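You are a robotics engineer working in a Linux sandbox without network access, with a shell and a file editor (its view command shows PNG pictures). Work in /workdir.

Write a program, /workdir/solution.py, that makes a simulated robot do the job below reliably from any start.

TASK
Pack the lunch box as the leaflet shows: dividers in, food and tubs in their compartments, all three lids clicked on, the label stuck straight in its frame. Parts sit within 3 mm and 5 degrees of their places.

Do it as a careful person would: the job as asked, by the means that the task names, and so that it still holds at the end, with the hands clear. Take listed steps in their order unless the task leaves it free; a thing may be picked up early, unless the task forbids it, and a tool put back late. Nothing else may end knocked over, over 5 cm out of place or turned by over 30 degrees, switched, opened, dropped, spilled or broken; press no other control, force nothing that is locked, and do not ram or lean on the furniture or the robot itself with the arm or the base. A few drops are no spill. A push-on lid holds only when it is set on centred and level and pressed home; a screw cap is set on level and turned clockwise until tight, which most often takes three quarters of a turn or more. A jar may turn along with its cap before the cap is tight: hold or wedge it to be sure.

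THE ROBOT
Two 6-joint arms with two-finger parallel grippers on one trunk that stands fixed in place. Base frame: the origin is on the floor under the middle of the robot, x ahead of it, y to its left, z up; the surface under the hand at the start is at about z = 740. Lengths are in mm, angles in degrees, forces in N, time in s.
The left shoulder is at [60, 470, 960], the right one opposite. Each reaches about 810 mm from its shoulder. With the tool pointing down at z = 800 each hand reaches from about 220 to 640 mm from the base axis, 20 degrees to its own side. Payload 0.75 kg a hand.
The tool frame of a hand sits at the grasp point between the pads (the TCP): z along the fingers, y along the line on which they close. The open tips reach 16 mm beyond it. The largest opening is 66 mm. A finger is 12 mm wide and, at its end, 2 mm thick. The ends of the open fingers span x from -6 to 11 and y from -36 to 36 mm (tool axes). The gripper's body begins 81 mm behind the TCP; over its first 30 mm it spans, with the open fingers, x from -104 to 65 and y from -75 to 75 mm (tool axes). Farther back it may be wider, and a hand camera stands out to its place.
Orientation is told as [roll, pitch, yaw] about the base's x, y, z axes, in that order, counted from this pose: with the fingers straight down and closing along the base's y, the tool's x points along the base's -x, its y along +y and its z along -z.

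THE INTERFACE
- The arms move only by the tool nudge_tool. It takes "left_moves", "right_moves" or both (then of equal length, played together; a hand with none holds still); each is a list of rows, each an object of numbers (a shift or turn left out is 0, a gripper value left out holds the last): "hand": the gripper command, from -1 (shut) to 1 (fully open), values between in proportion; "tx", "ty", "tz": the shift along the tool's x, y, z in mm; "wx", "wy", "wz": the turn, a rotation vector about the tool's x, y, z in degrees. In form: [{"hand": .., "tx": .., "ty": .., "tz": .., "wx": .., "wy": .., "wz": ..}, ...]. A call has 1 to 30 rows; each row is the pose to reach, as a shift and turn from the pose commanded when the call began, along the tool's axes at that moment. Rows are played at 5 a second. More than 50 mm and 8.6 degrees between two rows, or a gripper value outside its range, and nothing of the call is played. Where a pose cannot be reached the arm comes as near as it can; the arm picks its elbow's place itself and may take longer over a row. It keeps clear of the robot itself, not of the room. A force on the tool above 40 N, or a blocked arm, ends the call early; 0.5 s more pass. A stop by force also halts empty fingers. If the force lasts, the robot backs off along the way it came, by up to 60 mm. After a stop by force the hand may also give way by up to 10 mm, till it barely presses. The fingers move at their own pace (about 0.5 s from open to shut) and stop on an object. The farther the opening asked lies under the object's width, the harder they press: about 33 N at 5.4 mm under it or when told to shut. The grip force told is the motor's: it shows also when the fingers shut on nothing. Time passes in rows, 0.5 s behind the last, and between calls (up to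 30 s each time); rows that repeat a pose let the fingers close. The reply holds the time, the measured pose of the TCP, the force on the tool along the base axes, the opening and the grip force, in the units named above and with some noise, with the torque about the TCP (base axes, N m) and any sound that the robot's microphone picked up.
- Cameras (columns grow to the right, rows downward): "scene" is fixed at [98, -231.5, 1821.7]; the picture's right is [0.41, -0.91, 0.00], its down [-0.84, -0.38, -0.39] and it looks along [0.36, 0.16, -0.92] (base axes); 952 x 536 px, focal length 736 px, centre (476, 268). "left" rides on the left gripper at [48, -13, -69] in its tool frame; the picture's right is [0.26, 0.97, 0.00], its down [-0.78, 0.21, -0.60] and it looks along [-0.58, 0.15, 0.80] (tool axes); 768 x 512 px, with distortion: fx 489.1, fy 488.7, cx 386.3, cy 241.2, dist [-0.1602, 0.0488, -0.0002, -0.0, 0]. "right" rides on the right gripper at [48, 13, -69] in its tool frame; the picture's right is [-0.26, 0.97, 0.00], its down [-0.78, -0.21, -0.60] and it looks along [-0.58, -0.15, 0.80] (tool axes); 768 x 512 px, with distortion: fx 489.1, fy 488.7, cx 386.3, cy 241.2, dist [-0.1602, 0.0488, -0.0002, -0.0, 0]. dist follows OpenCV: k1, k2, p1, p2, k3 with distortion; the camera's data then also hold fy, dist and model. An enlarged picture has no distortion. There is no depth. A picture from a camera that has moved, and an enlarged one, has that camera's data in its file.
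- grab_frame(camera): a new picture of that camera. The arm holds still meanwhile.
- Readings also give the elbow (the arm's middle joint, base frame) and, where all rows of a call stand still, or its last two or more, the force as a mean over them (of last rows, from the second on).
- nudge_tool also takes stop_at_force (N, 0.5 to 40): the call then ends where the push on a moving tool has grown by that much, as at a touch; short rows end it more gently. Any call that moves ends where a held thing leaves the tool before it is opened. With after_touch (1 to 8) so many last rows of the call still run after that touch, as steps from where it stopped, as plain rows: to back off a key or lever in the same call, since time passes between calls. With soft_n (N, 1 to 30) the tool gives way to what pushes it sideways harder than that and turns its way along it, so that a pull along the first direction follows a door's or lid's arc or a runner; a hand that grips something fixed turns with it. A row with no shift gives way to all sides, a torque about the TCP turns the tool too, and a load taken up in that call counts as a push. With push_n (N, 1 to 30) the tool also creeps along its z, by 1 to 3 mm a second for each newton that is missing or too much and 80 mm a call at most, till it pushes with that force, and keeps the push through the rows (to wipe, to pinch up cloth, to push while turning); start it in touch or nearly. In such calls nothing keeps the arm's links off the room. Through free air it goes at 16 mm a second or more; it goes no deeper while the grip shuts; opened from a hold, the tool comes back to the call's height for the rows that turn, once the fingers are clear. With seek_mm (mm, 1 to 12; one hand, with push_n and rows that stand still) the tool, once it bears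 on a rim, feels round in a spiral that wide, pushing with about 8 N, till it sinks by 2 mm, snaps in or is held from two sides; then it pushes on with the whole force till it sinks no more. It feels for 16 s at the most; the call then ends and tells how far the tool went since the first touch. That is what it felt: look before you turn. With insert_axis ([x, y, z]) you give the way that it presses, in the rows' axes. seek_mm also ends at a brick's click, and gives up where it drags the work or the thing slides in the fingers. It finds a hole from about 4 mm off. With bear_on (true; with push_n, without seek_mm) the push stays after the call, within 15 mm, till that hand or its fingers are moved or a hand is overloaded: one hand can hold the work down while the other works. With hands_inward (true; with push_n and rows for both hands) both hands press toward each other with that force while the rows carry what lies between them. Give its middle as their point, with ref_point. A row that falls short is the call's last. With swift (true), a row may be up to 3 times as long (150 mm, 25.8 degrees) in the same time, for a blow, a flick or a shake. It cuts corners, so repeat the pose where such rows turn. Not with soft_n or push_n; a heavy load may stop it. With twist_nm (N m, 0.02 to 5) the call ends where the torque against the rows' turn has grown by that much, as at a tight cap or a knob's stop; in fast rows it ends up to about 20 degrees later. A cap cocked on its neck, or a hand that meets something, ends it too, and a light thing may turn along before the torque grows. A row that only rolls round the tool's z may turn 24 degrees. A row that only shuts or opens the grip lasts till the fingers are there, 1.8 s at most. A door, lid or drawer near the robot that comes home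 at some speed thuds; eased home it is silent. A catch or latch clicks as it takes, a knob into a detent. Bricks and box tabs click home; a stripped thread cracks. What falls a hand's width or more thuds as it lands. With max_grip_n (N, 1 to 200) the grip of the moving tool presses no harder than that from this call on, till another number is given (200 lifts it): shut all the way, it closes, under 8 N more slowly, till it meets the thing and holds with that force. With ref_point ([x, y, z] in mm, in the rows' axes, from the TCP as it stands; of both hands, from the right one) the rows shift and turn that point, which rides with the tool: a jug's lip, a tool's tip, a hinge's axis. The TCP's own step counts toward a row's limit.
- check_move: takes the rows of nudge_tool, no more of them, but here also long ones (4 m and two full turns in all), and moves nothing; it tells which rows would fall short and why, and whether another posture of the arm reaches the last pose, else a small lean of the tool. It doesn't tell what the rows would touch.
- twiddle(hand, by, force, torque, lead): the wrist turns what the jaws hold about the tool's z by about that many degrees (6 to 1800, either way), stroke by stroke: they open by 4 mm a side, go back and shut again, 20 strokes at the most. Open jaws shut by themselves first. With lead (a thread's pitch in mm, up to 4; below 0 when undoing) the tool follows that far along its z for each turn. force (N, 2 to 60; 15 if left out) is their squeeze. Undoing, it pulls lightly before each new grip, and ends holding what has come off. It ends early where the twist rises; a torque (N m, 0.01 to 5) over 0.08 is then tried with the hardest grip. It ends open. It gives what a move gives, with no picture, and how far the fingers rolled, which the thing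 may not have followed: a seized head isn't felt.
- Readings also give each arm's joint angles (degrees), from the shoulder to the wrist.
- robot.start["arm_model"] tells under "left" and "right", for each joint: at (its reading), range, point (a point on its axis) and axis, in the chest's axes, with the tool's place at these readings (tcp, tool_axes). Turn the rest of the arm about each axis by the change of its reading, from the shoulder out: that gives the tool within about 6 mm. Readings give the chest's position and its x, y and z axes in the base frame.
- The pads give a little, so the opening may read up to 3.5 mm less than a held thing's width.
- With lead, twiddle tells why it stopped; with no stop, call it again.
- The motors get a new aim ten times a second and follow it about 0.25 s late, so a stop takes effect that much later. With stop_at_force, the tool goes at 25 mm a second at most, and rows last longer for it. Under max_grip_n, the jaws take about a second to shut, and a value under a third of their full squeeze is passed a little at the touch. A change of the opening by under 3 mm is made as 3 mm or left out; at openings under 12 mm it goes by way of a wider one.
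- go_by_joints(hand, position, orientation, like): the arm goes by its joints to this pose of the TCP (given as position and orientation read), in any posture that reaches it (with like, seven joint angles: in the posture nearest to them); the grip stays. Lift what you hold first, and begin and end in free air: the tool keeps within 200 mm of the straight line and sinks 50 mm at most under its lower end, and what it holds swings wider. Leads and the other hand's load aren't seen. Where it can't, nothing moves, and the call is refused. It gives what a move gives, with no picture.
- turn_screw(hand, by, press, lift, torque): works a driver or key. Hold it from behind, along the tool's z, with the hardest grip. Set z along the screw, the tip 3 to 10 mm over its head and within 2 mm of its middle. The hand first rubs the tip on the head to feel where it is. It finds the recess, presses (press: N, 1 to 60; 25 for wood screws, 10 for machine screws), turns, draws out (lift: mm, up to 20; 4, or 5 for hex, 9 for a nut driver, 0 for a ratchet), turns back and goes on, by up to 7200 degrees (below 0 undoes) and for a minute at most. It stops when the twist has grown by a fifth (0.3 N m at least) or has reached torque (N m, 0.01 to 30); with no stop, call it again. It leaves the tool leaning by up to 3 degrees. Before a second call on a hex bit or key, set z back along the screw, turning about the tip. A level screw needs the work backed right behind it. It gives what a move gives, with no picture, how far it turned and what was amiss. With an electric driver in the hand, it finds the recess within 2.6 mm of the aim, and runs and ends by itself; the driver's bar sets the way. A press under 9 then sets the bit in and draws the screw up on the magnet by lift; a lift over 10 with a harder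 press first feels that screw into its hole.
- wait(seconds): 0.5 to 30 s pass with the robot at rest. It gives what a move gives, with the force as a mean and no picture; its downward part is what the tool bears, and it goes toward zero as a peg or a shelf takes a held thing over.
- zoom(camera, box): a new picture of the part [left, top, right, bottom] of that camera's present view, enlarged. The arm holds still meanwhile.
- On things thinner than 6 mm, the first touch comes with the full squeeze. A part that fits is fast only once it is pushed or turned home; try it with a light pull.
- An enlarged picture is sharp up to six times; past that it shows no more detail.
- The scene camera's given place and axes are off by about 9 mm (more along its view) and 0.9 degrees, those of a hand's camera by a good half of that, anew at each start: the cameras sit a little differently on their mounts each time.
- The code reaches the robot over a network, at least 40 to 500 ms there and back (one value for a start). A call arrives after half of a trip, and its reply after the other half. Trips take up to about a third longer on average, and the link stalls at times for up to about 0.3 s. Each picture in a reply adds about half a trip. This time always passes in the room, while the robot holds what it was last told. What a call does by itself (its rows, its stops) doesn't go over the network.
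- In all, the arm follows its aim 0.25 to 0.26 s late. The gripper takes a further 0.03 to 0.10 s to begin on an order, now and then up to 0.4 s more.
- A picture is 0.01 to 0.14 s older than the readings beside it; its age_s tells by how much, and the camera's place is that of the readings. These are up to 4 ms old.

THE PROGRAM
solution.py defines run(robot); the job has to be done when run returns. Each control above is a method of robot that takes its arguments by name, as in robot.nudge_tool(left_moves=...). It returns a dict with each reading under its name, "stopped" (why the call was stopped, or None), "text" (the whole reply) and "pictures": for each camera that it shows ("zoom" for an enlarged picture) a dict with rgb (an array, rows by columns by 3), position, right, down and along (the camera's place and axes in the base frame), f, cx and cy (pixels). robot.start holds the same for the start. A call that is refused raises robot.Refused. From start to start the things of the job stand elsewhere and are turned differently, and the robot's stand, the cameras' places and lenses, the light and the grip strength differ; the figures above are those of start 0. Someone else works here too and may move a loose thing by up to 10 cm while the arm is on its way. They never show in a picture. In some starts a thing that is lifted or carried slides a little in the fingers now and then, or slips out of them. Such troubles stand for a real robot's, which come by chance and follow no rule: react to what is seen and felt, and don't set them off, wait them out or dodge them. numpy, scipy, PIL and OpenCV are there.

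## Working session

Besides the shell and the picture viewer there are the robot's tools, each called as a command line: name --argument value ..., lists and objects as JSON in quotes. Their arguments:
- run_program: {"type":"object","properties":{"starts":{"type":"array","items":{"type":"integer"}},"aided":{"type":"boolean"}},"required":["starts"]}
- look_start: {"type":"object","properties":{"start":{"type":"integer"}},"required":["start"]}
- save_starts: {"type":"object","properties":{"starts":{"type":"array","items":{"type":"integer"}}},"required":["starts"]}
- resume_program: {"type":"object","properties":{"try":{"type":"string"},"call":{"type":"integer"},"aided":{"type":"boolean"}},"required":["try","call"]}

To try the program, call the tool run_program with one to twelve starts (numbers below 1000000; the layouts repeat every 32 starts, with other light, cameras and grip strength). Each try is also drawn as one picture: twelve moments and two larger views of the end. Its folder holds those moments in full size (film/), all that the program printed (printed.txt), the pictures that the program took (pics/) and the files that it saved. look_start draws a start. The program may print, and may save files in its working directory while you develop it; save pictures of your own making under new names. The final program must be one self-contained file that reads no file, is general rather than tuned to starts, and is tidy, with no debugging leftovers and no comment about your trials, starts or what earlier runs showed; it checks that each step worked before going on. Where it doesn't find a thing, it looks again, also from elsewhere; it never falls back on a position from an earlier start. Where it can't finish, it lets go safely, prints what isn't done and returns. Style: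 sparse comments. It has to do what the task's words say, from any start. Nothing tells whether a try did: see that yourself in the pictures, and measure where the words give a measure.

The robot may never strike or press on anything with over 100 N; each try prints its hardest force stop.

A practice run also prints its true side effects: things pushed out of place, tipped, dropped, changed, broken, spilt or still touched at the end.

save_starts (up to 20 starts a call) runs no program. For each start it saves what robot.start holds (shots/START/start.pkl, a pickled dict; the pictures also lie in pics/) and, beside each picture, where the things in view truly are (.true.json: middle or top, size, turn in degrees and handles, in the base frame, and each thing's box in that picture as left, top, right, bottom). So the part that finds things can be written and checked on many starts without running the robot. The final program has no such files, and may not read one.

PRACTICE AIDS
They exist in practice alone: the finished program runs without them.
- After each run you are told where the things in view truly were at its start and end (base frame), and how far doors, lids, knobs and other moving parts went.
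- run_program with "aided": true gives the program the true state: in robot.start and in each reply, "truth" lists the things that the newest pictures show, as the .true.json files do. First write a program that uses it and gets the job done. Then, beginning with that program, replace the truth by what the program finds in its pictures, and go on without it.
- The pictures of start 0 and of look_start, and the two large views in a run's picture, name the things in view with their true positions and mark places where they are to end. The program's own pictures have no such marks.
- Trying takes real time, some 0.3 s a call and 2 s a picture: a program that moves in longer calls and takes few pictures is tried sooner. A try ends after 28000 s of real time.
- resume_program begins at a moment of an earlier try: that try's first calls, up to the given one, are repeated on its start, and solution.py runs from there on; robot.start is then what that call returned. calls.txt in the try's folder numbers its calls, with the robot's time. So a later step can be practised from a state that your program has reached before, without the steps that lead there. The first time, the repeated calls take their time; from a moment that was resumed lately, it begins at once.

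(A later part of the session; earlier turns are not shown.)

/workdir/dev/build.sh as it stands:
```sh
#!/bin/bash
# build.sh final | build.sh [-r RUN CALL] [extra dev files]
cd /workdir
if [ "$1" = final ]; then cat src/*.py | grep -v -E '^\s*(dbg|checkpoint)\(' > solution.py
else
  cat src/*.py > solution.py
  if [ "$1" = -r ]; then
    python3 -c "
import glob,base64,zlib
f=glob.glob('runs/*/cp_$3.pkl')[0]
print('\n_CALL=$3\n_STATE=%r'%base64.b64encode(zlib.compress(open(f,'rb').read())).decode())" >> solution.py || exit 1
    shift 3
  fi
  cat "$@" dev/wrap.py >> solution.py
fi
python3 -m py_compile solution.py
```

```bash
cd /workdir && sed -i "s#glob.glob('runs/\*/cp_\$3.pkl')#glob.glob('runs/\$2*/cp_\$3.pkl')#" dev/build.sh && grep -n glob dev/build.sh; cat src/80_lids.py; cat dev/x_common.py dev/x_all.py dev/x_hook.py dev/wrap.py
```

```text
9:import glob,base64,zlib
10:f=glob.glob('runs/$2*/cp_$3.pkl')[0]


# ---------------------------------------------------------------- lids and label

TIP = np.array([2.5, 0.0, 16.2])
# The label bends at its thirds; it is pinched this deep at its near end.
FOLD, DEPTH = 70 / 3, 10.5


def pinch(turn, flip):
    """The tool's pose about the label's near fold."""
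    R = rz(90 + turn) @ np.array([[0.0, 0, 1], [1, 0, 0], [0, 1, 0]]) @ rz(flip)
    return Pose([0, DEPTH - FOLD, 0], R) * Pose(-TIP)


def peeling(label, grip, slope):
    """The opening, and the tool's poses: before the label, round its end, bending that up, gripping it, and lifted."""
    tangent, fold = np.tan(np.radians(slope)), label * Pose([0, FOLD - 35, 0], rx(-slope))
    depth = 8.5 + 4.5 * tangent
    gap = depth * tangent + 10.5
    around = fold * Pose(rx(slope) @ [0, -FOLD, 0] + [0, FOLD + depth - DEPTH, gap / 2 - 4.5]) * grip
    rise = 4.5 * np.hypot(1, tangent) + FOLD * np.sin(max(0, np.radians(slope) - np.arcsin(min(1, gap / 2 / FOLD))))
    return gap, around * Pose([0, 0, -22]), around, around.up(rise), fold * grip, (fold * grip).up(22)


def laying(frame, grip, steep, slope):
    """The tool's pose at which the label's far edge lies on its line and its far third has this slope.

    Below zero that third lies flat and the middle one comes down too.
    """
    far, middle = max(slope, 0), max((steep + 1.9 * slope) / 2.9, 2)
    return frame * Pose([0, 35, 0] + (rx(-far) + rx(-middle)) @ [0, -FOLD, 0], rx(-steep)) * grip


def level(pose, z):
    return standing(*pose.p[:2], z, pose.yaw)


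class Job(Packer):
    def fingertips(self, point):
        """The arm and the tool's pose that best put the shut fingers on a point from above."""
        options = []
        for arm, pitch in itertools.product(self.arms, (0, 10, 20, 30)):
            tool = Pose(point, rz(bearing(point - arm.shoulder)) @ ry(-pitch) @ DOWNWARD) * Pose(-TIP)
            found = reach_cost(arm, tool, 40)
            if found:
                options.append((found[0] + pitch / 4, len(options), arm, tool))
        if not options:
            raise Failed("no hand reaches the place to press")
        return min(options)[2:]

    def poise(self, point):
        arm, tool = self.fingertips(point)
        for _ in range(3):
            try:
                self.travel(arm, tool.up(22), gap=0, level=CARRY + 15)
                arm.go(tool.up(7), speed=40)
                arm.settle(tool.up(7), 1.0, TIP, 1.5, 1.5)
                return arm, tool
            except Mishap as mishap:
                dbg("   mishap", mishap)
                self.park(arm)
        raise Failed("the %s hand doesn't get to where it has to press" % arm.side)

    def snaps(self):
        return sum(arm.snaps for arm in self.arms)

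    def press(self, point, most):
        """Presses harder and harder on a point until something snaps."""
        arm, tool = self.poise(point)
        q, snaps = arm.joints(tool, arm.q, 0.5, 0.0), arm.snaps
        for force in range(0, most + 1, 5):
            start, end = arm.command, arm.pressing(q, TIP, force)
            done = arm.send([start + (end - start) * part for part in (0.4, 0.8, 1.0)])
            dbg("      press", force, tool.to(arm.pose), arm.force)
            if arm.snaps > snaps or not done:
                break
        arm.send([arm.pressing(q, TIP, 0)] * done + [q])
        arm.go(tool.up(20), speed=50)
        self.park(arm)

    def clicked_on(self, lid):
        """Sets a lid on and presses it. Returns whether it was heard to snap."""
        snaps = self.snaps()
        self.fetch(lid)
        view = self.track_box() if lid.kind is TUB_LID else self.scene(lid.pose.p, 140)
        seen = self.resight(view, lid, 10, 4)
        dbg("   lid lies", seen, lid.place.to(lid.seat), true_seat(lid))
        if lid.miss()[0] < (5 if lid.kind is TUB_LID else 20):
            self.press(lid.pose(UP * lid.kind.height), 15 if self.snaps() > snaps else 50)
        return self.snaps() > snaps

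    def cap(self, tub, contents):
        """Clicks a round lid on a tub; from then on the two are one thing."""
        lid = self.of_kind(TUB_LID)[0]
        for _ in range(5):
            lid.place = tub.seat.up(25.5)
            if self.clicked_on(lid):
                self.things.remove(lid)
                tub.kind, tub.seat = CAPPED_TUB, level(lid.seat, FLOOR)
                self.inspect()
                return self.pack(contents)
            self.fetch(lid, aside=True)
            self.inspect()
            self.pack(contents)
        raise Failed("the lid doesn't click on the %s" % tub.kind.name)

    def close(self):
        """Clicks the big lid on; from then on the box is known by the lid's frame."""
        lid = self.of_kind(BIG_LID)[0]
        for _ in range(5):
            if self.clicked_on(lid):
                yaw = self.box.pose.yaw
                self.things = self.of_kind(LABEL)
                self.box.kind = CLOSED_BOX
                self.box.put(standing(*lid.pose.p[:2], TABLE, yaw + wrap(lid.pose.yaw - yaw, 180)))
                return
            lid.put(lid.pose.up(TABLE + BOX[2] - 2.5 - lid.pose.p[2]), self.box)
        raise Failed("the big lid doesn't click on")

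    def frame(self):
        return self.box.pose.up(CLOSED_BOX.height)

    def label_plan(self, label):
        """The arm, its grip, and how steep the label's end is as it is taken and as it is laid."""
        solids = self.solids(label) + [Solid(standing(0, 0, 0), 2000, 2000, TABLE)]

        def cost(arm, tools, gap):
            joints = [arm.joints(tool, None, 10, 6) for tool in tools]
            span = min(norm(tool([0, 0, -arm.hand]) - arm.shoulder) for tool in tools)
            if any(q is None for q in joints) or span < 220 or np.ptp(joints, axis=0).max() > 70:
                return np.inf
            points = hand_points(round(gap))
            room = clearance(tools, points[points[:, 2] < -25], solids).min()
            bend = min(abs(q[4]) for q in joints)
            if room < 6 or bend < 11:
                return np.inf
            return max(0, 18 - room) ** 2 / 12 + max(0, 22 - bend) ** 2 / 15 + max(0, 235 - span) / 5 + (joints[0][5] / 150) ** 4

        options = []
        for arm, turn, flip in itertools.product(self.arms, (0, -12, 12, -24, 24), (180, 0)):
            grip = pinch(turn, flip)
            takes = [(cost(arm, poses, gap) + ((slope - 25) / 14) ** 2, slope) for slope in range(15, 56, 5)
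                     for gap, *poses in [peeling(label.pose, grip, slope)]]
            lays = [(cost(arm, [laying(self.frame(), grip, steep, slope) for slope in (steep, -90)], 8)
                     + ((steep - 55 - flip / 30) / 14) ** 2, steep) for steep in range(55, 86, 5)]
            options.append((min(takes)[0] + min(lays)[0] + (turn / 12) ** 2, len(options), arm, grip, min(takes)[1], min(lays)[1]))
        dbg("label plan", min(options)[:2], min(options)[4:])
        if min(options)[0] == np.inf:
            raise Failed("the label can't be brought to its frame")
        return min(options)[2:]

    def peel(self, label, arm, grip, slope):
        gap, before = peeling(label.pose, grip, slope)[:2]
        self.travel(arm, before, gap=gap, level=CARRY + 30)
        pose, fitting, visible = fit_pose(LABEL, label.pose, [self.glance(arm)], [4, 4, 3, 0.5, 0.5, 2], 9.0)
        dbg("   label", label.pose.to(pose), "fit %.2f vis %.2f" % (fitting, visible), truth_of("label"))
        if fitting < 0.6 or visible < 0.25:
            raise Mishap("the label isn't where it was")
        _, before, around, bending, gripping, lifted = peeling(pose, grip, slope)
        arm.go(before, around * Pose([0, 0, -7]), speed=30)
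        arm.settle(around * Pose([0, 0, -7]), 1.5, TIP, 1.5, 1.5)
        arm.go(around, bending, gripping, speed=25, free=False)
        dbg("   pinch", gripping.to(arm.pose), arm.width, self.glance(arm) and truth_of("label"))
        arm.set_gap(0, slack=False)
        dbg("   pinched", gripping.to(arm.pose), arm.width, self.glance(arm) and truth_of("label"))
        arm.go(lifted, speed=20, free=False)

    def frame_seen(self, views, frame, reach=0):
        """The frame's pose by its thin lines in these views, or None."""
        lines, top = [view.ridges(6, frame.p) for view in views], Pose(UP * CLOSED_BOX.height)
        box = frame * top.inv()
        if reach:
            box = (search(lines[0], CLOSED_BOX, box.p, reach, box.p[2], box.yaw, 3, True) + [(0, box)])[0][1]
        box, fitting, visible = fit_pose(CLOSED_BOX, box, lines, [2, 2, 1, 0.02, 0.02, 2], 2.5, box * top)
        dbg("      frame", (frame.inv() * box * top).p, "%.1f fit %.2f vis %.2f" % ((frame.inv() * box).yaw, fitting, visible))
        return box * top if fitting > 0.5 and visible > 0.2 else None

    def label_miss(self, view, frame, slope):
        """Where the label would come to lie, in the frame's axes, by its red band."""
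        edge = Pose([0, BAND.half[1], 0])
        tilted = Pose(R=rx(-slope)) * edge.inv()
        band = frame * Pose([0, 35, 0]) * tilted
        for _, pose in search(view, BAND, band.p, 18, band.p[2], band.yaw, 12)[:2]:
            line = frame * level(frame.inv() * pose * edge, 0)
            band, fitting, visible = fit_pose(BAND, line * tilted, [view], [4, 4, 0.4, 5 if slope else 1, 1, 5], 4.0, line)
            miss = level(frame.inv() * band * edge, 0) * Pose([0, -35, 0])
            dbg("      band", miss.p, "%.1f tilt %.0f fit %.2f vis %.2f" % (miss.yaw, band.tilt, fitting, visible), truth_of("label"), truth_of("cream"))
            if fitting > 0.6 and visible > 0.4:
                return miss
        raise Mishap("the label isn't seen over its frame")

    def steer(self, arm, grip, steep, overview, frame, creep):
        """Steers the label while only its far edge touches. Returns the frame to aim at and the true grip."""
        aim, slope = frame, steep - 40
        arm.go(laying(aim, grip, steep, steep), speed=25)
        for step in range(8):
            tool = laying(aim, grip, steep, slope)
            arm.go(tool, speed=25)
            arm.settle(tool, 0.7 if step else 2.0, TIP, 1.2, 0.8)
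            view = self.glance(arm)
            frame = self.frame_seen([overview, view], frame) or frame
            miss = self.label_miss(view, frame, slope).shifted([0, creep, 0])
            # What the label is off along its length comes of how deep it is gripped.
            aim = level(arm.pose * tool.inv() * aim, frame.p[2]) * miss.inv()
            deeper = np.array([0, (frame.inv() * aim).p[1], 0])
            aim, grip = aim * Pose(-deeper), grip.shifted(deeper)
            if slope < 18 and norm(miss.p) < 1.1 and abs(miss.yaw) < 1.7:
                break
            slope = 14
        return aim, grip

    def lay(self, label, arm, grip, steep):
        """Lowers the label into its frame and lets go if it lies right; else peels it off again."""
        creep = 0.0
        for landing in range(4):
            self.travel(arm, laying(self.frame(), grip, steep, steep).up(12), label,
                        (Pose([0, FOLD - 35, 0]) * grip).inv(), level=CARRY + 30 * (landing == 0))
            # From lower down the frame's sides are out of sight, so this view stays in use.
            overview = self.glance(arm)
            frame = self.frame_seen([overview], self.frame(), 12)
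            if not frame:
                raise Mishap("the frame isn't where it was")
            aim, grip = self.steer(arm, grip, steep, overview, frame, creep)
            tools = [laying(aim, grip, steep, slope) for slope in (steep, 14, 6, 0, -12, -90)]
            arm.go(*tools[2:], speed=15, free=False)
            view = self.glance(arm)
            miss = self.label_miss(view, self.frame_seen([overview, view], frame) or frame, 0)
            if max(norm(miss.p) / 3, abs(miss.yaw) / 5) < 0.73 + 0.07 * landing:
                break
            creep += 0.7 * miss.p[1]
            arm.go(*tools[-2::-1], speed=15, free=False)
        else:
            raise Mishap("the label doesn't come to lie straight")
        arm.set_gap(8, slack=False)
        away = tools[-1].shifted(aim.R @ [0, -9, 0]) * Pose([0, 0, -12])
        arm.go(away, away.up(25), speed=20)
        label.put(self.frame(), self.box)

    def rub_down(self):
        spots = [self.frame()([x, y, 0]) for y in (FOLD, 0, -FOLD) for x in (-12, 12)]
        arm, first = self.poise(spots[0])
        commands = []
        for spot in spots:
            tool = first.shifted(spot - spots[0])
            above, q = (arm.joints(tool.up(height), arm.q, 0.5, 0.0) for height in (8, 0))
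            commands += [above] * 2 + [arm.pressing(q, TIP, force) for force in (0, 6, 10, 10, 10, 0)] + [above]
        arm.send(commands)
        arm.go(tool.up(25), speed=50)
        self.park(arm)

    def stick(self):
        label, peeled = self.of_kind(LABEL)[0], False
        for _ in range(4):
            checkpoint(self)
            try:
                self.track_box()
                peeled = peeled and not self.resight(self.scene(label.pose.p, 90), label, 8, 4)
                if not peeled:
                    self.update(label)
                    arm, grip, slope, steep = self.label_plan(label)
                    self.peel(label, arm, grip, slope)
                    peeled = True
                self.lay(label, arm, grip, steep)
                break
            except Mishap as mishap:
                dbg("   mishap", mishap)
                self.park(self.right)
                self.park(self.left)
        else:
            raise Failed("the label isn't on the lid")
        self.rub_down()
        view = self.track_box()
        miss = self.label_miss(view, self.frame_seen([view], self.frame()) or self.frame(), 0)
        if norm(miss.p) > 3 or abs(miss.yaw) > 5:
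            raise Failed("the label doesn't lie straight in its frame")

    def undone(self):
        return [thing.kind.name for thing in self.things
                if thing.kind in (TUB_LID, BIG_LID, LABEL) or thing.miss()[0] > 3 or thing.miss()[1] > 5]

    def let_go(self):
        """Sets down whatever a hand still holds and takes the hands away."""
        for arm in self.arms:
            try:
                if arm.gap == 0 and arm.width > 0.8:
                    arm.go(arm.pose.up(TABLE + 8 - arm.pose(TIP)[2]), speed=25, free=False, stop_at_force=8)
                    arm.set_gap(min(OPENING, arm.width + 12))
                self.park(arm)
            except (Failed, self.robot.Refused):
                continue

    def run(self):
        contents = [thing for thing in self.things if thing.kind not in (TUB_LID, BIG_LID, LABEL)]
        self.calibrate()
        self.survey()
        for arm in self.arms:
            self.park(arm)
        self.pack(contents)
        for tub in self.of_kind(RADISH, SAUCE):
            self.cap(tub, contents)
        self.close()
        self.stick()


def leaflet():
    """The things in the order of packing. X runs along the box to the right, Y to the back."""
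    return [Thing(LONG), Thing(SHORT, -40, yaw=90), Thing(SHORT, 40, yaw=90),
            Thing(CROQUETTE, -80, 43), Thing(RIB, 0, 43),
            Thing(BITE, 61, 61.5), Thing(BITE, 100, 61.5), Thing(BITE, 80.5, 25),
            Thing(ROLL, -80, -63), Thing(ROLL, -80, -23),
            Thing(RADISH, 0, -43), Thing(SAUCE, 80, -43), Thing(TUB_LID), Thing(TUB_LID),
            Thing(BIG_LID, z=BOX[2] - SKIRT), Thing(LABEL)]


def run(robot):
    job = Job(robot, leaflet())
    try:
        job.run()
        print("The lunch box is packed, closed and labelled.")
    except Exception as reason:
        print("Not finished: %s. Still to do: %s." % (reason, ", ".join(job.undone())))
        job.let_go()


def boot(robot):
    c = restored()
    if c:
        for a in c.arms:
            a.read(robot.start)
            if not hasattr(a, 'calibrated'): a.calibrated = a.offset
        for t in c.things + [c.box]:
            t.tries = 0
            for k, v in vars(Thing(LUNCH_BOX)).items():
                if not hasattr(t, k): setattr(t, k, v)
    else:
        c = Job(robot, leaflet()); c.calibrate(); dbg('box', c.box.pose.p, c.box.pose.yaw, truth_of('cream lunch'), [a.white for a in c.arms], c.scene_white)
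        c.survey()
        for t in c.things:
            if not t.pose: dbg(t.kind.name, 'MISSING')
        for a in c.arms: c.park(a)
    return c


def run(robot):
    c = boot(robot)
    try:
        contents = [t for t in c.things if t.kind not in (TUB_LID, BIG_LID, LABEL)]
        if c.box.kind is LUNCH_BOX:
            c.pack(contents)
            for tub in c.of_kind(RADISH, SAUCE): c.cap(tub, contents)
            c.close()
        c.stick()
        print('DONE')
    except (Failed, robot.Refused) as reason:
        print('FAILED', reason); _tb.print_exc(file=_sys.stdout); c.let_go()

_hook = Packer.hook_on
def hook_on(self, arm, goal, held):
    send = arm.send
    def logged(*a, **k):
        r = send(*a, **k); self.box_view()
        dbg('   H', (goal.inv() * arm.pose * held).p, rotvec((goal.inv() * arm.pose * held).R), arm.force, truth_of('cream'), [t[0] for t in truth_of(' tub') if t[0][2] < 765])
        return r
    arm.send = logged
    _hook(self, arm, goal, held)
    del arm.send
Packer.hook_on = hook_on
def run(robot):
    c = boot(robot); c.close(); c.box_view(); dbg(truth_of('cream'), [t[0] for t in truth_of(' tub') if t[0][2] < 765])


import pickle as _pickle, sys as _sys, traceback as _tb, time as _time, io as _io, base64 as _b64, zlib as _zlib
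np.set_printoptions(precision=2, suppress=True, linewidth=220)
_R = [None]
def dbg(*a):
    print('[%d]' % getattr(_R[0], 'n', 0), *a)
def truth_of(word, near=None):
    ts = [t for t in (getattr(_R[0], 'truth', None) or []) if word in t['name']]
    if near is not None: ts = sorted(ts, key=lambda t: norm(np.array(t['centre'][:2]) - near[:2]))[:1]
    return [(t['centre'], t['yaw'], t['tilt']) for t in ts]
class _P(_pickle.Pickler):
    def persistent_id(s, o):
        if o is _R[0]: return 'robot'
        if isinstance(o, (type, Kind)):
            for k, v in list(globals().items()):
                if v is o and not k.startswith('_'): return 'g:' + k
        if isinstance(o, np.ndarray) and o.size > 20000: return 'z:' + repr(o.shape)
        if isinstance(o, dict) and 'pictures' in o: return 'reply'
class _U(_pickle.Unpickler):
    def persistent_load(s, i):
        return _R[0] if i == 'robot' else _R[0].start if i == 'reply' else globals()[i[2:]] if i[0] == 'g' else np.zeros(eval(i[2:]), np.uint8)
def checkpoint(state):
    with open('cp_%d.pkl' % _R[0].n, 'wb') as f: _P(f).dump(state)
    print('== checkpoint', _R[0].n, 't', getattr(_R[0], 't', 0))
def restored():
    s = globals().get('_STATE')
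    if s: _R[0].n = _CALL
    return s and _U(_io.BytesIO(_zlib.decompress(_b64.b64decode(s)))).load()
class _Log:
    def __init__(s, robot):
        s._r = robot; s.start = robot.start; s.Refused = robot.Refused; s.n = 0; s.truth = robot.start.get('truth'); s.t = 0
        s._f = open('log.pkl', 'wb'); s._put('start', {}, robot.start)
    def _put(s, name, kw, r):
        r = dict(r); r['pictures'] = {c: {k: v for k, v in p.items() if k != 'rgb'} for c, p in r.get('pictures', {}).items()}
        _pickle.dump((name, kw, r), s._f); s._f.flush()
    def __getattr__(s, name):
        def call(**kw):
            try: r = getattr(s._r, name)(**kw)
            except s.Refused as e: print('   <refused>', name, e, kw if name[0] == 'g' else ''); raise
            s._put(name, kw, r); s.n += 1; s.t = r.get('time_s', s.t)
            if r.get('pictures') and 'truth' in r: s.truth = r['truth']
            if r.get('stopped') or r.get('heard') or 'out of reach' in r['text']:
                print('   <call %d t=%s>' % (s.n, r.get('time_s')), r.get('stopped'), [l for l in r['text'].split('\n') if 'heard' in l or 'out of reach' in l])
            return r
        return call
_glance, _scene = Cell.glance, Cell.scene
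def _keep(v):
    with open('views.pkl', 'ab') as f: _pickle.dump((_R[0].n, v.pose.p, v.pose.R, np.packbits(v.hidden), v.white), f)
    return v
Cell.glance = lambda s, *a: _keep(_glance(s, *a))
Cell.scene = lambda s, *a: _keep(_scene(s, *a))
_run = run
def run(robot):
    out = _sys.stdout; _sys.stdout = open('dev.txt', 'w', buffering=1); t0 = _time.time()
    try:
        _R[0] = _Log(robot); _run(_R[0])
    except Exception:
        _tb.print_exc(file=_sys.stdout); print(_tb.format_exc()[-300:], file=out)
    finally:
        print('real %.0f s, cpu %.0f s, sim %s' % (_time.time() - t0, _time.process_time(), _R[0].t)); _sys.stdout = out
def true_seat(thing):
    b = truth_of('cream lunch'); word = {'rice roll': 'roll', 'tub lid': 'round tub'}.get(thing.kind.name, thing.kind.name); t = truth_of(word, thing.pose.p)
    if not b or not t: return ''
    box = standing(*b[0][0][:2], TABLE, b[0][1] + round(wrap(thing.box.pose.yaw - b[0][1]) / 180) * 180)
    box = standing(*box.p, box.yaw + 0.5 * np.clip(wrap(thing.box.pose.yaw - box.yaw), -0.5, 0.5))
    return 'true', (box.inv()(t[0][0]) - thing.place.p - UP * thing.kind.height / 2).round(1), round(wrap(t[0][1] - box.yaw - thing.place.yaw, 180)), t[0][2]
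Solid.bevel = 0.0
```

```bash
cd /workdir && cat src/20_arm.py; cat src/60_cell.py
```

```text
# ---------------------------------------------------------------- arms

JOINTS = [0, 1, 3, 4, 5, 6]
# Half the play that friction leaves between a joint and its command, in degrees.
PLAY = np.array([0.27, 0.7, 0.48, 0.08, 0.18, 0.38])
# The joints' stiffness in N m a degree.
STIFFNESS = np.array([0.75, 4.6, 4.0, 0.4, 0.65, 0.3])
READY = np.array([-15.0, -25.0, 113.0, 0.0, 92.0, 0.0])
ASIDE = READY - [40, 0, 0, 0, 0, 0]
OPENING = 66.0


class Arm:
    """One arm. Poses are true ones unless called told; joint angles are as read."""

    def __init__(self, robot, side):
        self.robot, self.side = robot, side
        model = robot.start["arm_model"][side]
        points = np.array(model["point"], float)
        self.sense = 1 if model["axis"][0][2] > 0 else -1
        self.shoulder = points[1] + np.round(robot.start["chest position"])
        self.upper, self.fore = norm(points[3] - points[1]), norm(points[5] - points[3])
        self.hand = norm(model["tcp"] - points[5])
        elbow = points[3] - points[1]
        self.crook = np.degrees(np.arctan2(elbow @ heading(self.sense * model["at"][0]), elbow[2])) - model["at"][1]
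        self.limits = np.array(model["range"], float)[JOINTS]
        self.offset = self.calibrated = np.zeros(6)
        self.base = Pose()
        self.snaps = 0
        self.read(robot.start)
        self.command = self.q.copy()
        self.told_mount = self.told(self.q).inv() * told_pose(robot.start["pictures"][side])
        self.mount = self.told_mount
        self.play = PLAY.copy()
        self.white = np.ones(3)
        self.gap = OPENING

    def told(self, q):
        swing = rz(self.sense * q[0])
        fore = swing @ ry(q[1] + q[2])
        R = fore @ rz(self.sense * q[3]) @ ry(q[4]) @ rz(self.sense * q[5])
        upper = swing @ ry(q[1] + self.crook)
        return Pose(self.shoulder + self.upper * upper[:, 2] + self.fore * fore[:, 2] + self.hand * R[:, 2], R)

    def told_joints(self, pose, near):
        """The joint angles nearest to near, and by how far the wrist stays inside the arm's reach."""
        wrist = pose.p - self.hand * pose.R[:, 2] - self.shoulder
        span = norm(wrist)
        spare = self.upper + self.fore - span
        span = np.clip(span, 50, self.upper + self.fore - 0.01)
        lift = np.degrees(np.arccos((self.upper ** 2 + span ** 2 - self.fore ** 2) / (2 * self.upper * span)))
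        bend = np.degrees(np.arccos((span ** 2 - self.upper ** 2 - self.fore ** 2) / (2 * self.upper * self.fore)))
        swing = bearing(wrist)
        shoulder = np.degrees(np.arctan2(norm(wrist[:2]), wrist[2])) - lift - self.crook
        elbow = bend + self.crook
        M = (rz(swing) @ ry(shoulder + elbow)).T @ pose.R
        options = []
        for s in (1, -1):
            roll = bearing(s * M[:2, 2])
            pitch = s * np.degrees(np.arccos(np.clip(M[2, 2], -1, 1)))
            spin = bearing(((rz(roll) @ ry(pitch)).T @ M)[:, 0])
            options.append(np.array([self.sense * swing, shoulder, elbow, self.sense * roll, pitch, self.sense * spin]))
        return min(options, key=lambda q: abs(wrap(q[3] - near[3]))), spare

    def forward(self, q):
        return self.base * self.told(q + self.offset)

    def joints(self, pose, near=None, spare=8.0, margin=4.0):
        """Joint angles for a pose, or None where it is out of reach."""
        q, left = self.told_joints(self.base.inv() * pose, np.zeros(6) if near is None else near)
        q = q - self.offset
        inside = (q > self.limits[:, 0] + margin) & (q < self.limits[:, 1] - margin)
        return q if left >= spare and inside.all() else None

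    def read(self, reply):
        roll, pitch, yaw = reply[self.side + "_orientation"]
        pose = Pose(reply[self.side + "_position"], rz(yaw) @ ry(pitch) @ rx(roll) @ DOWNWARD)
        angles = np.array(reply[self.side + "_joint angles"], float)[JOINTS]
        self.q = self.told_joints(pose, angles)[0] if abs(angles[4]) > 8 else angles
        self.width = reply[self.side + "_width"]
        self.force = np.array(reply[self.side + "_ft_force"], float)
        self.snaps += "snap" in str(reply.get("heard"))
        self.reply = reply

    @property
    def pose(self):
        return self.forward(self.q)

    def play_at(self, q):
        """The shoulder's friction grows with its load."""
        wrist = self.upper * np.sin(np.radians(q[1] + self.crook)) + self.fore * np.sin(np.radians(q[1] + q[2]))
        return self.play * [1, 0.2 + 0.8 * abs(wrist) / 450, 1, 1, 1, 1]

    def send(self, commands, gap=None, **options):
        """Plays joint commands as rows. Returns whether all were played."""
        if gap is not None:
            self.gap = gap
        steps, last = [], self.command
        for command in commands:
            change = self.told(last).to(self.told(command))
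            n = int(max(norm(change[:3]) / 45, norm(change[3:]) / 8)) + 1
            steps += [last + (command - last) * k / n for k in range(1, n + 1)]
            last = command
        over = next((k for k, q in enumerate(steps) if q[4] * self.command[4] < 0), None)
        if over is None:
            return self.play_rows(steps, gap, options)
        bent = [k for k, q in enumerate(steps) if abs(q[4]) > 8]
        before = max([k for k in bent if k < over], default=-1)
        after = min([k for k in bent if k >= over], default=len(steps) - 1)
        return (self.play_rows(steps[:before + 1], gap, options) and self.flip_wrist(steps[before + 1:after + 1])
                and self.send(steps[after + 1:], gap, **options))

    def flip_wrist(self, steps):
        """Passes the stretched wrist, where rows don't say which way it shall bend."""
        q, pose = steps[-1], self.told(steps[-1])
        M = pose.R @ DOWNWARD
        angles = np.degrees([np.arctan2(M[2, 1], M[2, 2]), -np.arcsin(M[2, 0]), np.arctan2(M[1, 0], M[0, 0])])
        try:
            self.read(self.robot.go_by_joints(hand=self.side, position=pose.p.tolist(), orientation=angles.tolist(),
                                              like=np.insert(q, 2, 0.0).tolist()))
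        except self.robot.Refused:
            self.play_rows(steps, None, {})
        done = not self.reply["stopped"] and np.abs(self.q - q).max() < 20
        self.command = q.copy() if done else self.q.copy()
        return done

    def play_rows(self, steps, gap, options):
        for first in range(0, len(steps), 30):
            base, rows = self.told(self.command).inv(), []
            for command in steps[first:first + 30]:
                step = base * self.told(command)
                row = dict(zip(("tx", "ty", "tz", "wx", "wy", "wz"), map(float, np.r_[step.p, rotvec(step.R)])))
                rows.append(row if gap is None else dict(row, hand=float(np.clip(2 * gap / OPENING - 1, -1, 1))))
            reply = self.robot.nudge_tool(**{self.side + "_moves": rows}, **options)
            self.read(reply)
            if reply["stopped"] or "out of reach" in reply["text"]:
                self.command = self.q.copy()
                return False
            self.command = steps[first:first + 30][-1].copy()
        return True

    def track(self, path, gap=None, free=True, **options):
        """Follows joint angles, leading each joint by its play. In free air the lead is checked against the readings."""
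        lead, last, commands = self.command - self.q, self.q, []
        lead = np.clip(lead, -self.play_at(last), self.play_at(last))
        for q in path:
            lead = lead + (np.sign(q - last) * self.play_at(q) - lead) * np.minimum(1, np.abs(q - last) / 0.06)
            commands.append(q + lead)
            last = q
        start = self.q
        done = self.send(commands, gap, **options)
        if done and free:
            play, lag = self.play_at(self.q), self.command - self.q
            sliding = (np.abs(self.q - start) > 0.1) & (np.abs(lead) > 0.9 * play)
            self.command = self.q + np.where(sliding, (lag + lead) / 2, np.clip(lag, -1.2 * play, 1.2 * play))
        return done

    def line(self, goal, speed=120.0, near=None):
        """Joint angles along a straight line, from here or from the posture near, easing in and out."""
        path, near = [], self.q if near is None else near
        start = self.forward(near)
        change = start.to(goal)
        for part in eased(max(norm(change[:3]) / speed, norm(change[3:]) / (speed / 4))):
            near = self.joints(start.nudged(change * part), near, 0.5 if part > 0.999 else -3.0, 0.0)
            if near is None:
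                raise OutOfReach(self)
            path.append(near)
        return path

    def go(self, *goals, speed=120.0, gap=None, **options):
        path = []
        for goal in goals:
            path += self.line(goal, speed, path[-1] if path else None)
        return self.track(path, gap, **options)

    def arc(self, start, end, lift=0.0):
        """Joint angles along a way by the joints, on which the shoulder lifts by some degrees."""
        seconds = max(norm(self.forward(start).p - self.forward(end).p) / 200, np.abs(end - start).max() / 38, lift / 8)
        hump = lift * np.array([0, -1, 0, 0, 1, 0])
        return [start + (end - start) * part + hump * np.sin(np.pi * min(part, 1)) ** 0.6 for part in eased(seconds)]

    def swing(self, q, gap=None):
        return self.track(self.arc(self.q, q), gap)

    def settle(self, goal, within=0.8, point=(0, 0, 0), height=1.2, turn=0.8, patience=10):
        """Corrects in free air until a point of the tool is where the goal has it; the demands ease with each try.

        Joints that have arrived are left in the middle of their play, where they keep still.
        """
        target = self.joints(goal, self.q, 0.5, 0.0)
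        if target is None:
            raise OutOfReach(self)
        stuck = np.zeros(6)
        for k in range(patience + 9):
            start, play, at = self.q, self.play_at(self.q), self.pose(point)
            error, slack = goal(point) - at, 1 + 0.07 * k + 0.2 * max(0, k - patience)
            if max(norm(error[:2]) / within, abs(error[2]) / height, norm(self.pose.to(goal)[3:]) / turn) <= slack:
                return
            J = np.column_stack([(self.forward(start + step)(point) - at) / 0.01 for step in 0.01 * np.eye(6)])
            miss = target - start
            miss[3:] *= np.abs(miss[3:]) > 0.6 * turn
            rest = error - J @ miss
            miss[:3] += np.linalg.solve(J[:, :3].T @ J[:, :3] + 2 * np.eye(3), J[:, :3].T @ rest)
            effect = np.linalg.norm(J * np.array([1 / within, 1 / within, 1 / height])[:, None], axis=0)
            sense = np.sign(miss) * (np.abs(miss) * np.maximum(effect, 1 / turn) > 0.4)
            lead = np.maximum(sense * (self.command - start) + 0.25 * play * (stuck == sense), 0.6 * play)
            if not self.send([start + 0.8 * miss * np.abs(sense) + sense * np.minimum(lead, 2.2 * play)]):
                raise Mishap("the %s hand was stopped" % self.side)
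            stuck = sense * (sense * (self.q - start) < 0.3 * np.abs(miss))

    def pressing(self, q, point, force):
        """The command under which a point of the tool, held up in the posture q, pushes straight down with this force."""
        lever = np.array([self.forward(q)(point)[2] - self.forward(q + step)(point)[2] for step in 0.01 * np.eye(6)])
        lever = np.degrees(lever / 0.01) / 1000
        return q + force * lever / STIFFNESS + self.play_at(q) * np.clip(lever / 0.03, -1, 1)

    def feel_play(self):
        """Measures the joints' play by moving them to and fro."""
        home, lags = self.command.copy(), []
        for sense in (1, -1, 1):
            goal = home + sense * 2.0 * np.array([1, -1, 1, 1, -1, 1])
            self.send([self.command + (goal - self.command) * part for part in np.linspace(0.1, 1, 10)])
            lags.append(self.command - self.q)
        first = (lags[0] + lags[2]) / 2
        felt = np.abs(first - lags[1]) / 2 / (self.play_at(self.q) / self.play)
        self.play = np.clip(0.7 * felt + 0.3 * PLAY, 0.5 * PLAY, 1.8 * PLAY)
        self.command = self.command - (first + lags[1]) / 2

    def set_gap(self, gap, force=200.0, slack=True):
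        """Opens or shuts the fingers. Unless its joints go slack first, the arm creeps on toward its command."""
        if slack:
            self.relax()
        self.send([self.command], gap, max_grip_n=force)
        return self.width

    def relax(self):
        self.send([self.q.copy()])

    def picture(self):
        picture = self.robot.grab_frame(camera=self.side)["pictures"][self.side]
        if abs(self.q[4]) > 8:
            self.q = self.told_joints(told_pose(picture) * self.told_mount.inv(), self.q)[0]
        return picture


def eased(seconds):
    """Parts of a way, one a row, for a move that would take this long at its top speed."""
    if seconds <= 0.2:
        return np.array([1.0]) if seconds < 0.05 else np.array([0.7, 1.0])
    ramp = [0.3, 0.65] if seconds > 0.6 else [0.5]
    tail = [0.7, 0.42, 0.2, 0.07] if seconds > 0.6 else [0.5, 0.15]
    steps = np.array(ramp + [1.0] * max(0, int(np.ceil(5 * seconds - sum(ramp) - sum(tail)))) + tail)
    return np.cumsum(steps) / steps.sum()


# ---------------------------------------------------------------- seeing and moving

# Where to look first: the middle and half size of a part of the table, counted from the box.
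ZONES = [((235, 0), (115, 250), (LONG, SHORT)), ((-40, 365), (150, 195), (CROQUETTE, RIB, BITE, ROLL)),
         ((195, 210), (225, 135), (SAUCE, RADISH, TUB_LID)), ((215, 445), (205, 125), (SAUCE, RADISH, TUB_LID)),
         ((85, -295), (200, 120), (LABEL, BIG_LID))]
CARRY = TABLE + 64
FLOORS = {LONG: 6.0, SHORT: 6.0, CROQUETTE: FLOOR, RIB: FLOOR, BITE: FLOOR, ROLL: FLOOR, LABEL: 75.5}


class Cell:
    """The robot with its calibrated cameras, and what it knows of the things."""

    def __init__(self, robot, things):
        self.robot, self.things = robot, things
        self.right, self.left = self.arms = [Arm(robot, "right"), Arm(robot, "left")]
        self.scene_pose = told_pose(robot.start["pictures"]["scene"])
        self.scene_white = np.ones(3)
        self.wide = self.home = self.tray = None
        self.box = Thing(LUNCH_BOX)
        self.fixtures, self.leaflet = [], []

    def of_kind(self, *kinds):
        return [thing for thing in self.things if thing.kind in kinds]

    def solids(self, *without):
        solids = self.fixtures + [PLATFORM]
        if self.box.kind is CLOSED_BOX:
            solids += [solid_of(CLOSED_BOX, self.box.pose)]
            solids += [Solid(self.box.pose * Pose([x, 0, CLOSED_BOX.height]), 7, 42, 16) for x in (-80, 80)]
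        elif self.box.pose:
            solids += walls(self.box.pose, *BOX, 3)
        if self.tray:
            solids += walls(self.tray, *TRAY, 5)
        return solids + [solid_of(thing.kind, thing.pose) for thing in self.things if thing.pose and thing not in without]

    def route(self, arm, start, end, points, load):
< truncated lines 295-296 >
...     solids = self.solids(load) + [Solid(standing(0, 0, 0), 2000, 2000, TABLE)]
        if self.box.pose:
            solids.append(solid_of(LUNCH_BOX, self.box.pose))
        needed = clearance([arm.forward(start), arm.forward(end)], points, solids, 22.0).min() - 2
        for lift in (0, 1.5, 3, 5, 8, 12, 18, 26):
            path = arm.arc(start, end, lift)
            between = [(p + q) / 2 for p, q in zip([start] + path, path)]
            if clearance([arm.forward(q) for q in path + between], points, solids).min() >= needed:
                break
        return path

    def aloft(self, arm, q, points, level):
        """The posture above q in which these points of the tool clear a level, drawn in as far as that takes."""
        pose = arm.forward(q)
        rise = level - pose(points)[:, 2].min()
        if rise < 3:
            return q
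        inward = unit((arm.shoulder - pose.p) * [1, 1, 0])
        for back in range(0, 200, 3):
            high = arm.joints(pose.up(rise).shifted(inward * back), q, 2, 1)
            if high is not None:
                return high
        raise Failed("the %s hand can't rise" % arm.side)

    def travel(self, arm, goal, load=None, held=None, gap=None, level=CARRY):
        """Rises, goes by the joints and comes down on a pose or posture; held is the load's pose in tool axes."""
        end = arm.joints(goal, None, 1, 1) if isinstance(goal, Pose) else goal
        if end is None:
            raise OutOfReach(arm)
        points = hand_points(round(max(arm.gap, arm.width, gap or 0)))
        if load:
            points = np.vstack([points, held(surface(load.kind))])
        first, last = (self.aloft(arm, q, points, level) for q in (arm.q, end))
        rise, way = arm.line(arm.forward(first), 100), self.route(arm, first, last, points, load)
        far = [q for q in way if norm(arm.forward(q).p - arm.forward(last).p) > 110]
        done = True
        # Rows are relative, so a long way ends well off its aim unless its last part starts from new readings.
        if len(far) > 4 and goal is not end:
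            done = arm.track(rise + self.route(arm, first, far[-1], points, load), gap)
            dbg("      way", arm.forward(far[-1]).to(arm.pose))
            rise, way = [], self.route(arm, arm.q, last, points, load)
        descent = arm.line(arm.forward(end), 90, last) if last is not end else []
        if not (done and arm.track(rise + way + descent, gap)) or norm(arm.pose.p - arm.forward(end).p) > 30:
            raise Mishap("the %s hand was stopped on its way" % arm.side)
        dbg("      came", arm.forward(end).to(arm.pose)) if goal is not end else 0

    def park(self, arm, posture=READY):
        arm.offset = arm.calibrated
        for _ in range(3):
            if np.abs(arm.q - posture).max() < 4:
                return
            try:
                self.travel(arm, posture, level=CARRY + 15)
            except Mishap as mishap:
                dbg("   mishap", mishap)
                continue

    def masked(self, view, own=None):
        for arm in self.arms:
            for part in arm_parts(arm, arm.q)[:4 if arm is own else None]:
                view.hide(part, 5 if own else 4 * view.pixels_per_mm(part[0]))
        if not own:
            dark = cv2.morphologyEx(np.uint8(view.rgb.max(2) < 0.62 * view.brightness), cv2.MORPH_CLOSE, np.ones((11, 11)))
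            view.hidden &= cv2.dilate(dark, np.ones((7, 7))) > 0
        return view

    def covering(self, arm, q):
        """The share of the big lid's frame that the arm would hide from the scene camera."""
        frame, covered = self.wide.project(self.box.pose.up(55)(BIG_LID.marks[0, ::12]), self.scene_pose), set()
        for part in arm_parts(arm, q):
            hull = cv2.convexHull(np.float32(self.wide.project(part, self.scene_pose)))
            covered |= {k for k, uv in enumerate(frame) if cv2.pointPolygonTest(hull, tuple(uv), False) > 0}
        return len(covered) / len(frame)

    def scene(self, centre=None, half=None):
        """The scene camera's view, enlarged round a place if one is given."""
        if centre is not None:
            a, b = np.broadcast_to(half, 2)
            uv = self.wide.project(block((-a, a), (-b, b), (0, 60)) + np.r_[centre[:2], TABLE], self.scene_pose)
            uv = np.clip(uv, 0, self.wide.size)
            if np.ptp(uv, axis=0).min() > 20:
                reply = self.robot.zoom(camera="scene", box=[int(v) for v in np.r_[uv.min(0), uv.max(0)]])
                view = View(reply["pictures"]["zoom"], self.scene_pose, self.scene_white)
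                return self.masked(view)
        self.wide = View(self.robot.grab_frame(camera="scene")["pictures"]["scene"], self.scene_pose, self.scene_white)
        return self.masked(self.wide)

    def glance(self, arm):
        picture = arm.picture()
        return self.masked(View(picture, arm.pose * arm.mount, arm.white), arm)

    def trimmed_glance(self, arm, *covers):
        """A glance, after which the arm's offsets suit its present posture by what it sees of the rim and the dividers."""
        view = self.glance(arm)
        blocked, start = view.hidden.copy(), view.pose
        for points in covers:
            view.hide(points, 10)
        red, grey = (cv2.GaussianBlur(image, (0, 0), 1.0) for image in
                     (vividness(view.rgb, 1, view.brightness) / 0.3, view.grey / (0.08 * view.brightness)))
        marks = [(grey, rim_outline(self.box.pose, start.p))]
        for thing in self.things:
            if thing.slotted:
                edges = silhouette(thing.kind.hull, thing.pose.inv()(start.p), 3.0)
                marks.append((red, placed(thing.pose, edges[:, edges[0, :, 2] > 30])))
            elif thing.box:
                view.hide(thing.pose(thing.kind.hull), 8)
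        parts = [(view, image, 0.25, lambda y, outline=outline: placed(start * (arm.forward(arm.q + y) * arm.mount).inv(), outline))
                 for image, outline in marks]
        sigma = np.array([0.12, 0.1, 0.12, 0.25, 0.25, 0.25])
        x, _, hits, in_sight = fit_edges(parts, sigma, (20, 10, 5, 3), slack=2.0)
        dbg("   trim", arm.pose.to(arm.forward(arm.q + x)), hits, in_sight)
        if hits > max(25, 0.25 * in_sight) and norm(x / sigma) < 7:
            arm.offset = arm.offset + x
        view.pose, view.hidden = arm.pose * arm.mount, blocked
        return view

    def scene_on_box(self, box):
        """Where the scene camera is if the box stands as given, or None."""
        close = self.scene(box.p, 160).ridges(5, box.p, 0.15)
        rim, sigma = placed(box, RIM_LINE), [9, 9, 16, 0.5, 0.5, 0.7]
        close.pose = best_shifts(close, close.grey, rim, 48, 3.0)[0]
        pose, _, hits, in_sight = fit_camera(close, close.grey, rim, 0.01, (12, 6, 3, 2, 2), sigma)
        dbg("   scene", self.scene_pose.to(pose), hits, in_sight)
        return pose if hits > 0.8 * max(in_sight, 200) else None

    def calibrate(self):
        for arm in self.arms:
            self.park(arm, ASIDE)
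        for _ in range(4):
            box = find_box(self.scene())
            before = box and self.scene_on_box(box)
            if not before:
                continue
            self.scene_white = table_tint(self.wide, box)
            self.box.put(box)
            calibration, agreed = Calibration(self.arms, box), True
            for arm in self.arms:
                agreed = calibration.run(arm) and agreed
                self.park(arm, ASIDE)
            dbg("calibration", calibration.x, np.linalg.norm(calibration.errors(calibration.x), axis=1), calibration.apply(calibration.x), [a.play for a in self.arms])
            after = self.scene_on_box(box)
            rim = box(RIM[0])
            if agreed and after and np.abs((before.inv()(rim) - after.inv()(rim))[:, :2]).max() < 1.5:
                self.box.put(calibration.box)
                self.home = calibration.box.p
                self.scene_pose = calibration.box * box.inv() * after
                return
        raise Failed("the cameras couldn't be calibrated on the box")

    def taken(self, kind, pose, by):
        """Whether another thing is known to stand there."""
        others = [thing for thing in self.things
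                  if thing.pose and thing is not by and not thing.slotted and abs(thing.pose.p[2] - pose.p[2]) < 15]
        return any(Solid(thing.pose, *thing.kind.half, 100, thing.kind.corner).distance(pose.p + 20 * UP)
                   < max(10, kind.half[1] / 3) for thing in others)

    def sight(self, view, thing, candidates):
        """The first of a search's candidates that is free and fits the thing's outline, or None."""
        for score, pose in candidates[:8]:
            pose = score > 0.22 and not self.taken(thing.look, pose, thing) and thing.look.traced(view, pose)
            if pose:
                return pose
        return None

    def resight(self, view, thing, reach, turn):
        """Corrects the pose of a thing that stands about where it did. Returns whether it is seen."""
        pose = self.sight(view, thing, search(view, thing.look, thing.pose.p, reach, thing.pose.p[2], thing.pose.yaw, turn, True))
        if pose:
            thing.put(Pose(pose.p, thing.pose.R) if thing.kind.round or not turn else pose, thing.box)
        return bool(pose)

    def resight_box(self, view, reach, turn, enough=0.78):
        """The same for the box, which is known by thin bright lines and more likely than not stands where it did."""
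        kind, before = self.box.kind, self.box.pose
        view = view.ridges(5, before.p, 0.15 * (kind is LUNCH_BOX))
        guesses = [before] + [pose for _, pose in search(view, kind, before.p, reach, TABLE, before.yaw, turn)[:3]]
        fits = [fit_pose(kind, guess, [view], reach=2.5) for guess in guesses]
        pose, fitting, visible = max(fits, key=lambda fit: fit[1] * (fit[2] > 0.2) - norm(fit[0].p - before.p) / (20 * reach))
        dbg("      sight box", pose.p, "%.1f score 1 fit %.2f vis %.2f" % (pose.yaw, fitting, visible), truth_of("cream"))
        if fitting > 0.78 and visible > 0.2:
            self.box.put(standing(*pose.p[:2], TABLE, pose.yaw))
        return fitting > enough and visible > 0.2

    def box_view(self):
        return self.scene(self.box.pose.p, 105 + 35 * np.abs(self.box.pose.R[:2, 0]))

    def track_box(self):
        """A close view of the box; finds it anew if it has been moved."""
        for attempt in range(4):
            view = self.box_view()
            if self.resight_box(view, 12, 4):
                return view
            for arm in self.arms * (attempt == 1):
                self.park(arm, ASIDE)
            self.resight_box(self.scene(self.box.pose.p, 260), 130, 50)
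        raise Failed("the box isn't to be found")

    def floor_at(self, p):
        for pose, half in ((self.box.pose, BOX), (self.tray, TRAY)):
            if pose and (np.abs(pose.inv()(p))[:2] < half[:2]).all():
                return TABLE + FLOOR
        return TABLE

    def seek(self, view, thing, centre, half):
        """Looks for a lost thing in a view. Returns whether it is found."""
        kind, yaw = thing.kind, thing.last.yaw if thing.last else -90
        floor = TABLE + FLOORS.get(kind, 0.0) * (kind in (LONG, SHORT, LABEL))
        if kind is BIG_LID and norm(centre[:2] - self.box.pose.p[:2]) < 130:
            floor = TABLE + BOX[2] - 2.5
        pose = self.sight(view, thing, search(view, kind, centre, half, floor, yaw))
        if not pose:
            return False
        sight = pose(UP * kind.level) - view.pose.p
        pose = pose.shifted(sight * (max(floor, self.floor_at(pose.p)) - floor) / sight[2])
        inside = (np.abs(self.box.pose.inv()(pose.p))[:2] < BOX[:2]).all()
        thing.put(pose, self.box if inside else None)
        return True

    def find(self, thing):
        """Looks round where a thing was last seen and where its kind is laid out, then with the arms elsewhere."""
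        areas = [(thing.last.p, np.array([130, 130]))] if thing.last else []
        areas += [(self.home[:2] + shift, np.add(half, 60)) for shift, half, kinds in ZONES if thing.kind in kinds]
        for posture in (READY, ASIDE):
            for arm in self.arms:
                self.park(arm, posture)
            for centre, half in areas:
                if self.seek(self.scene(centre, half + thing.kind.half[0]), thing, centre, half):
                    return
        raise Failed("the %s isn't to be found" % thing.kind.name)

    def update(self, thing):
        """Makes sure of where a loose thing and its neighbours stand."""
        centre = thing.pose.p
        view = self.scene(centre, 130)
        for other in self.things:
            if other.pose and not other.box and norm((other.pose.p - centre)[:2]) < 110:
                if view.shows(other.pose(other.kind.hull)).mean() > 0.9 and not self.resight(view, other, 6, 4):
                    other.lose()
        for other in self.things:
            if not other.pose:
                self.find(other)

    def survey(self):
        for shift, half, kinds in ZONES:
            centre, half = self.home[:2] + shift, np.array(half, float)
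            view = self.scene(centre, half + 25)
            for kind in kinds:
                missing = [thing for thing in self.of_kind(kind) if not thing.pose]
                candidates = missing and search(view, kind, centre, half, TABLE + FLOORS.get(kind, 0.0), -90,
                                                30 if isinstance(kind, Divider) else 90)
                for thing in missing:
                    thing.put(self.sight(view, thing, candidates))
        self.furnish()

    def furnish(self):
        """Places the tray, the rack, the leaflet and the dispenser by the things that they hold."""
        food = [thing.pose.p[:2] for thing in self.of_kind(CROQUETTE, RIB, BITE, ROLL) if thing.pose]
        if len(food) > 4:
            centre, size, angle = cv2.minAreaRect(np.float32(food))
            self.tray = standing(*centre, TABLE, angle + 90 * (size[0] < size[1]))
        dividers = [thing.pose for thing in self.of_kind(LONG, SHORT) if thing.pose]
        if dividers:
            middle = np.mean([pose.p for pose in dividers], 0)
            self.fixtures.append(Solid(standing(*middle[:2], TABLE, dividers[0].yaw), 72, 50, 17))
            back = max(pose.p[0] for pose in dividers) + 60
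            self.leaflet = [Solid(Pose([back, middle[1], TABLE], ry(15)) * Pose([50, 0, 0]), 50, 270, 320)]
        label = self.of_kind(LABEL)[0]
        if label.pose:
            if label.pose.R[0, 1] < 0:
                label.put(label.pose * Pose(R=rz(180)))
            self.fixtures.append(Solid(label.pose * Pose([0, 53, TABLE - label.pose.p[2]]), 59, 55, 75))


def surface(kind):
    """Points on a thing's surface."""
    if len(kind.hull) > 8:
        return kind.hull[::2]
    return block(*(np.linspace(-h, h, int(h / 8) + 2) for h in kind.half), (0, kind.height))
```

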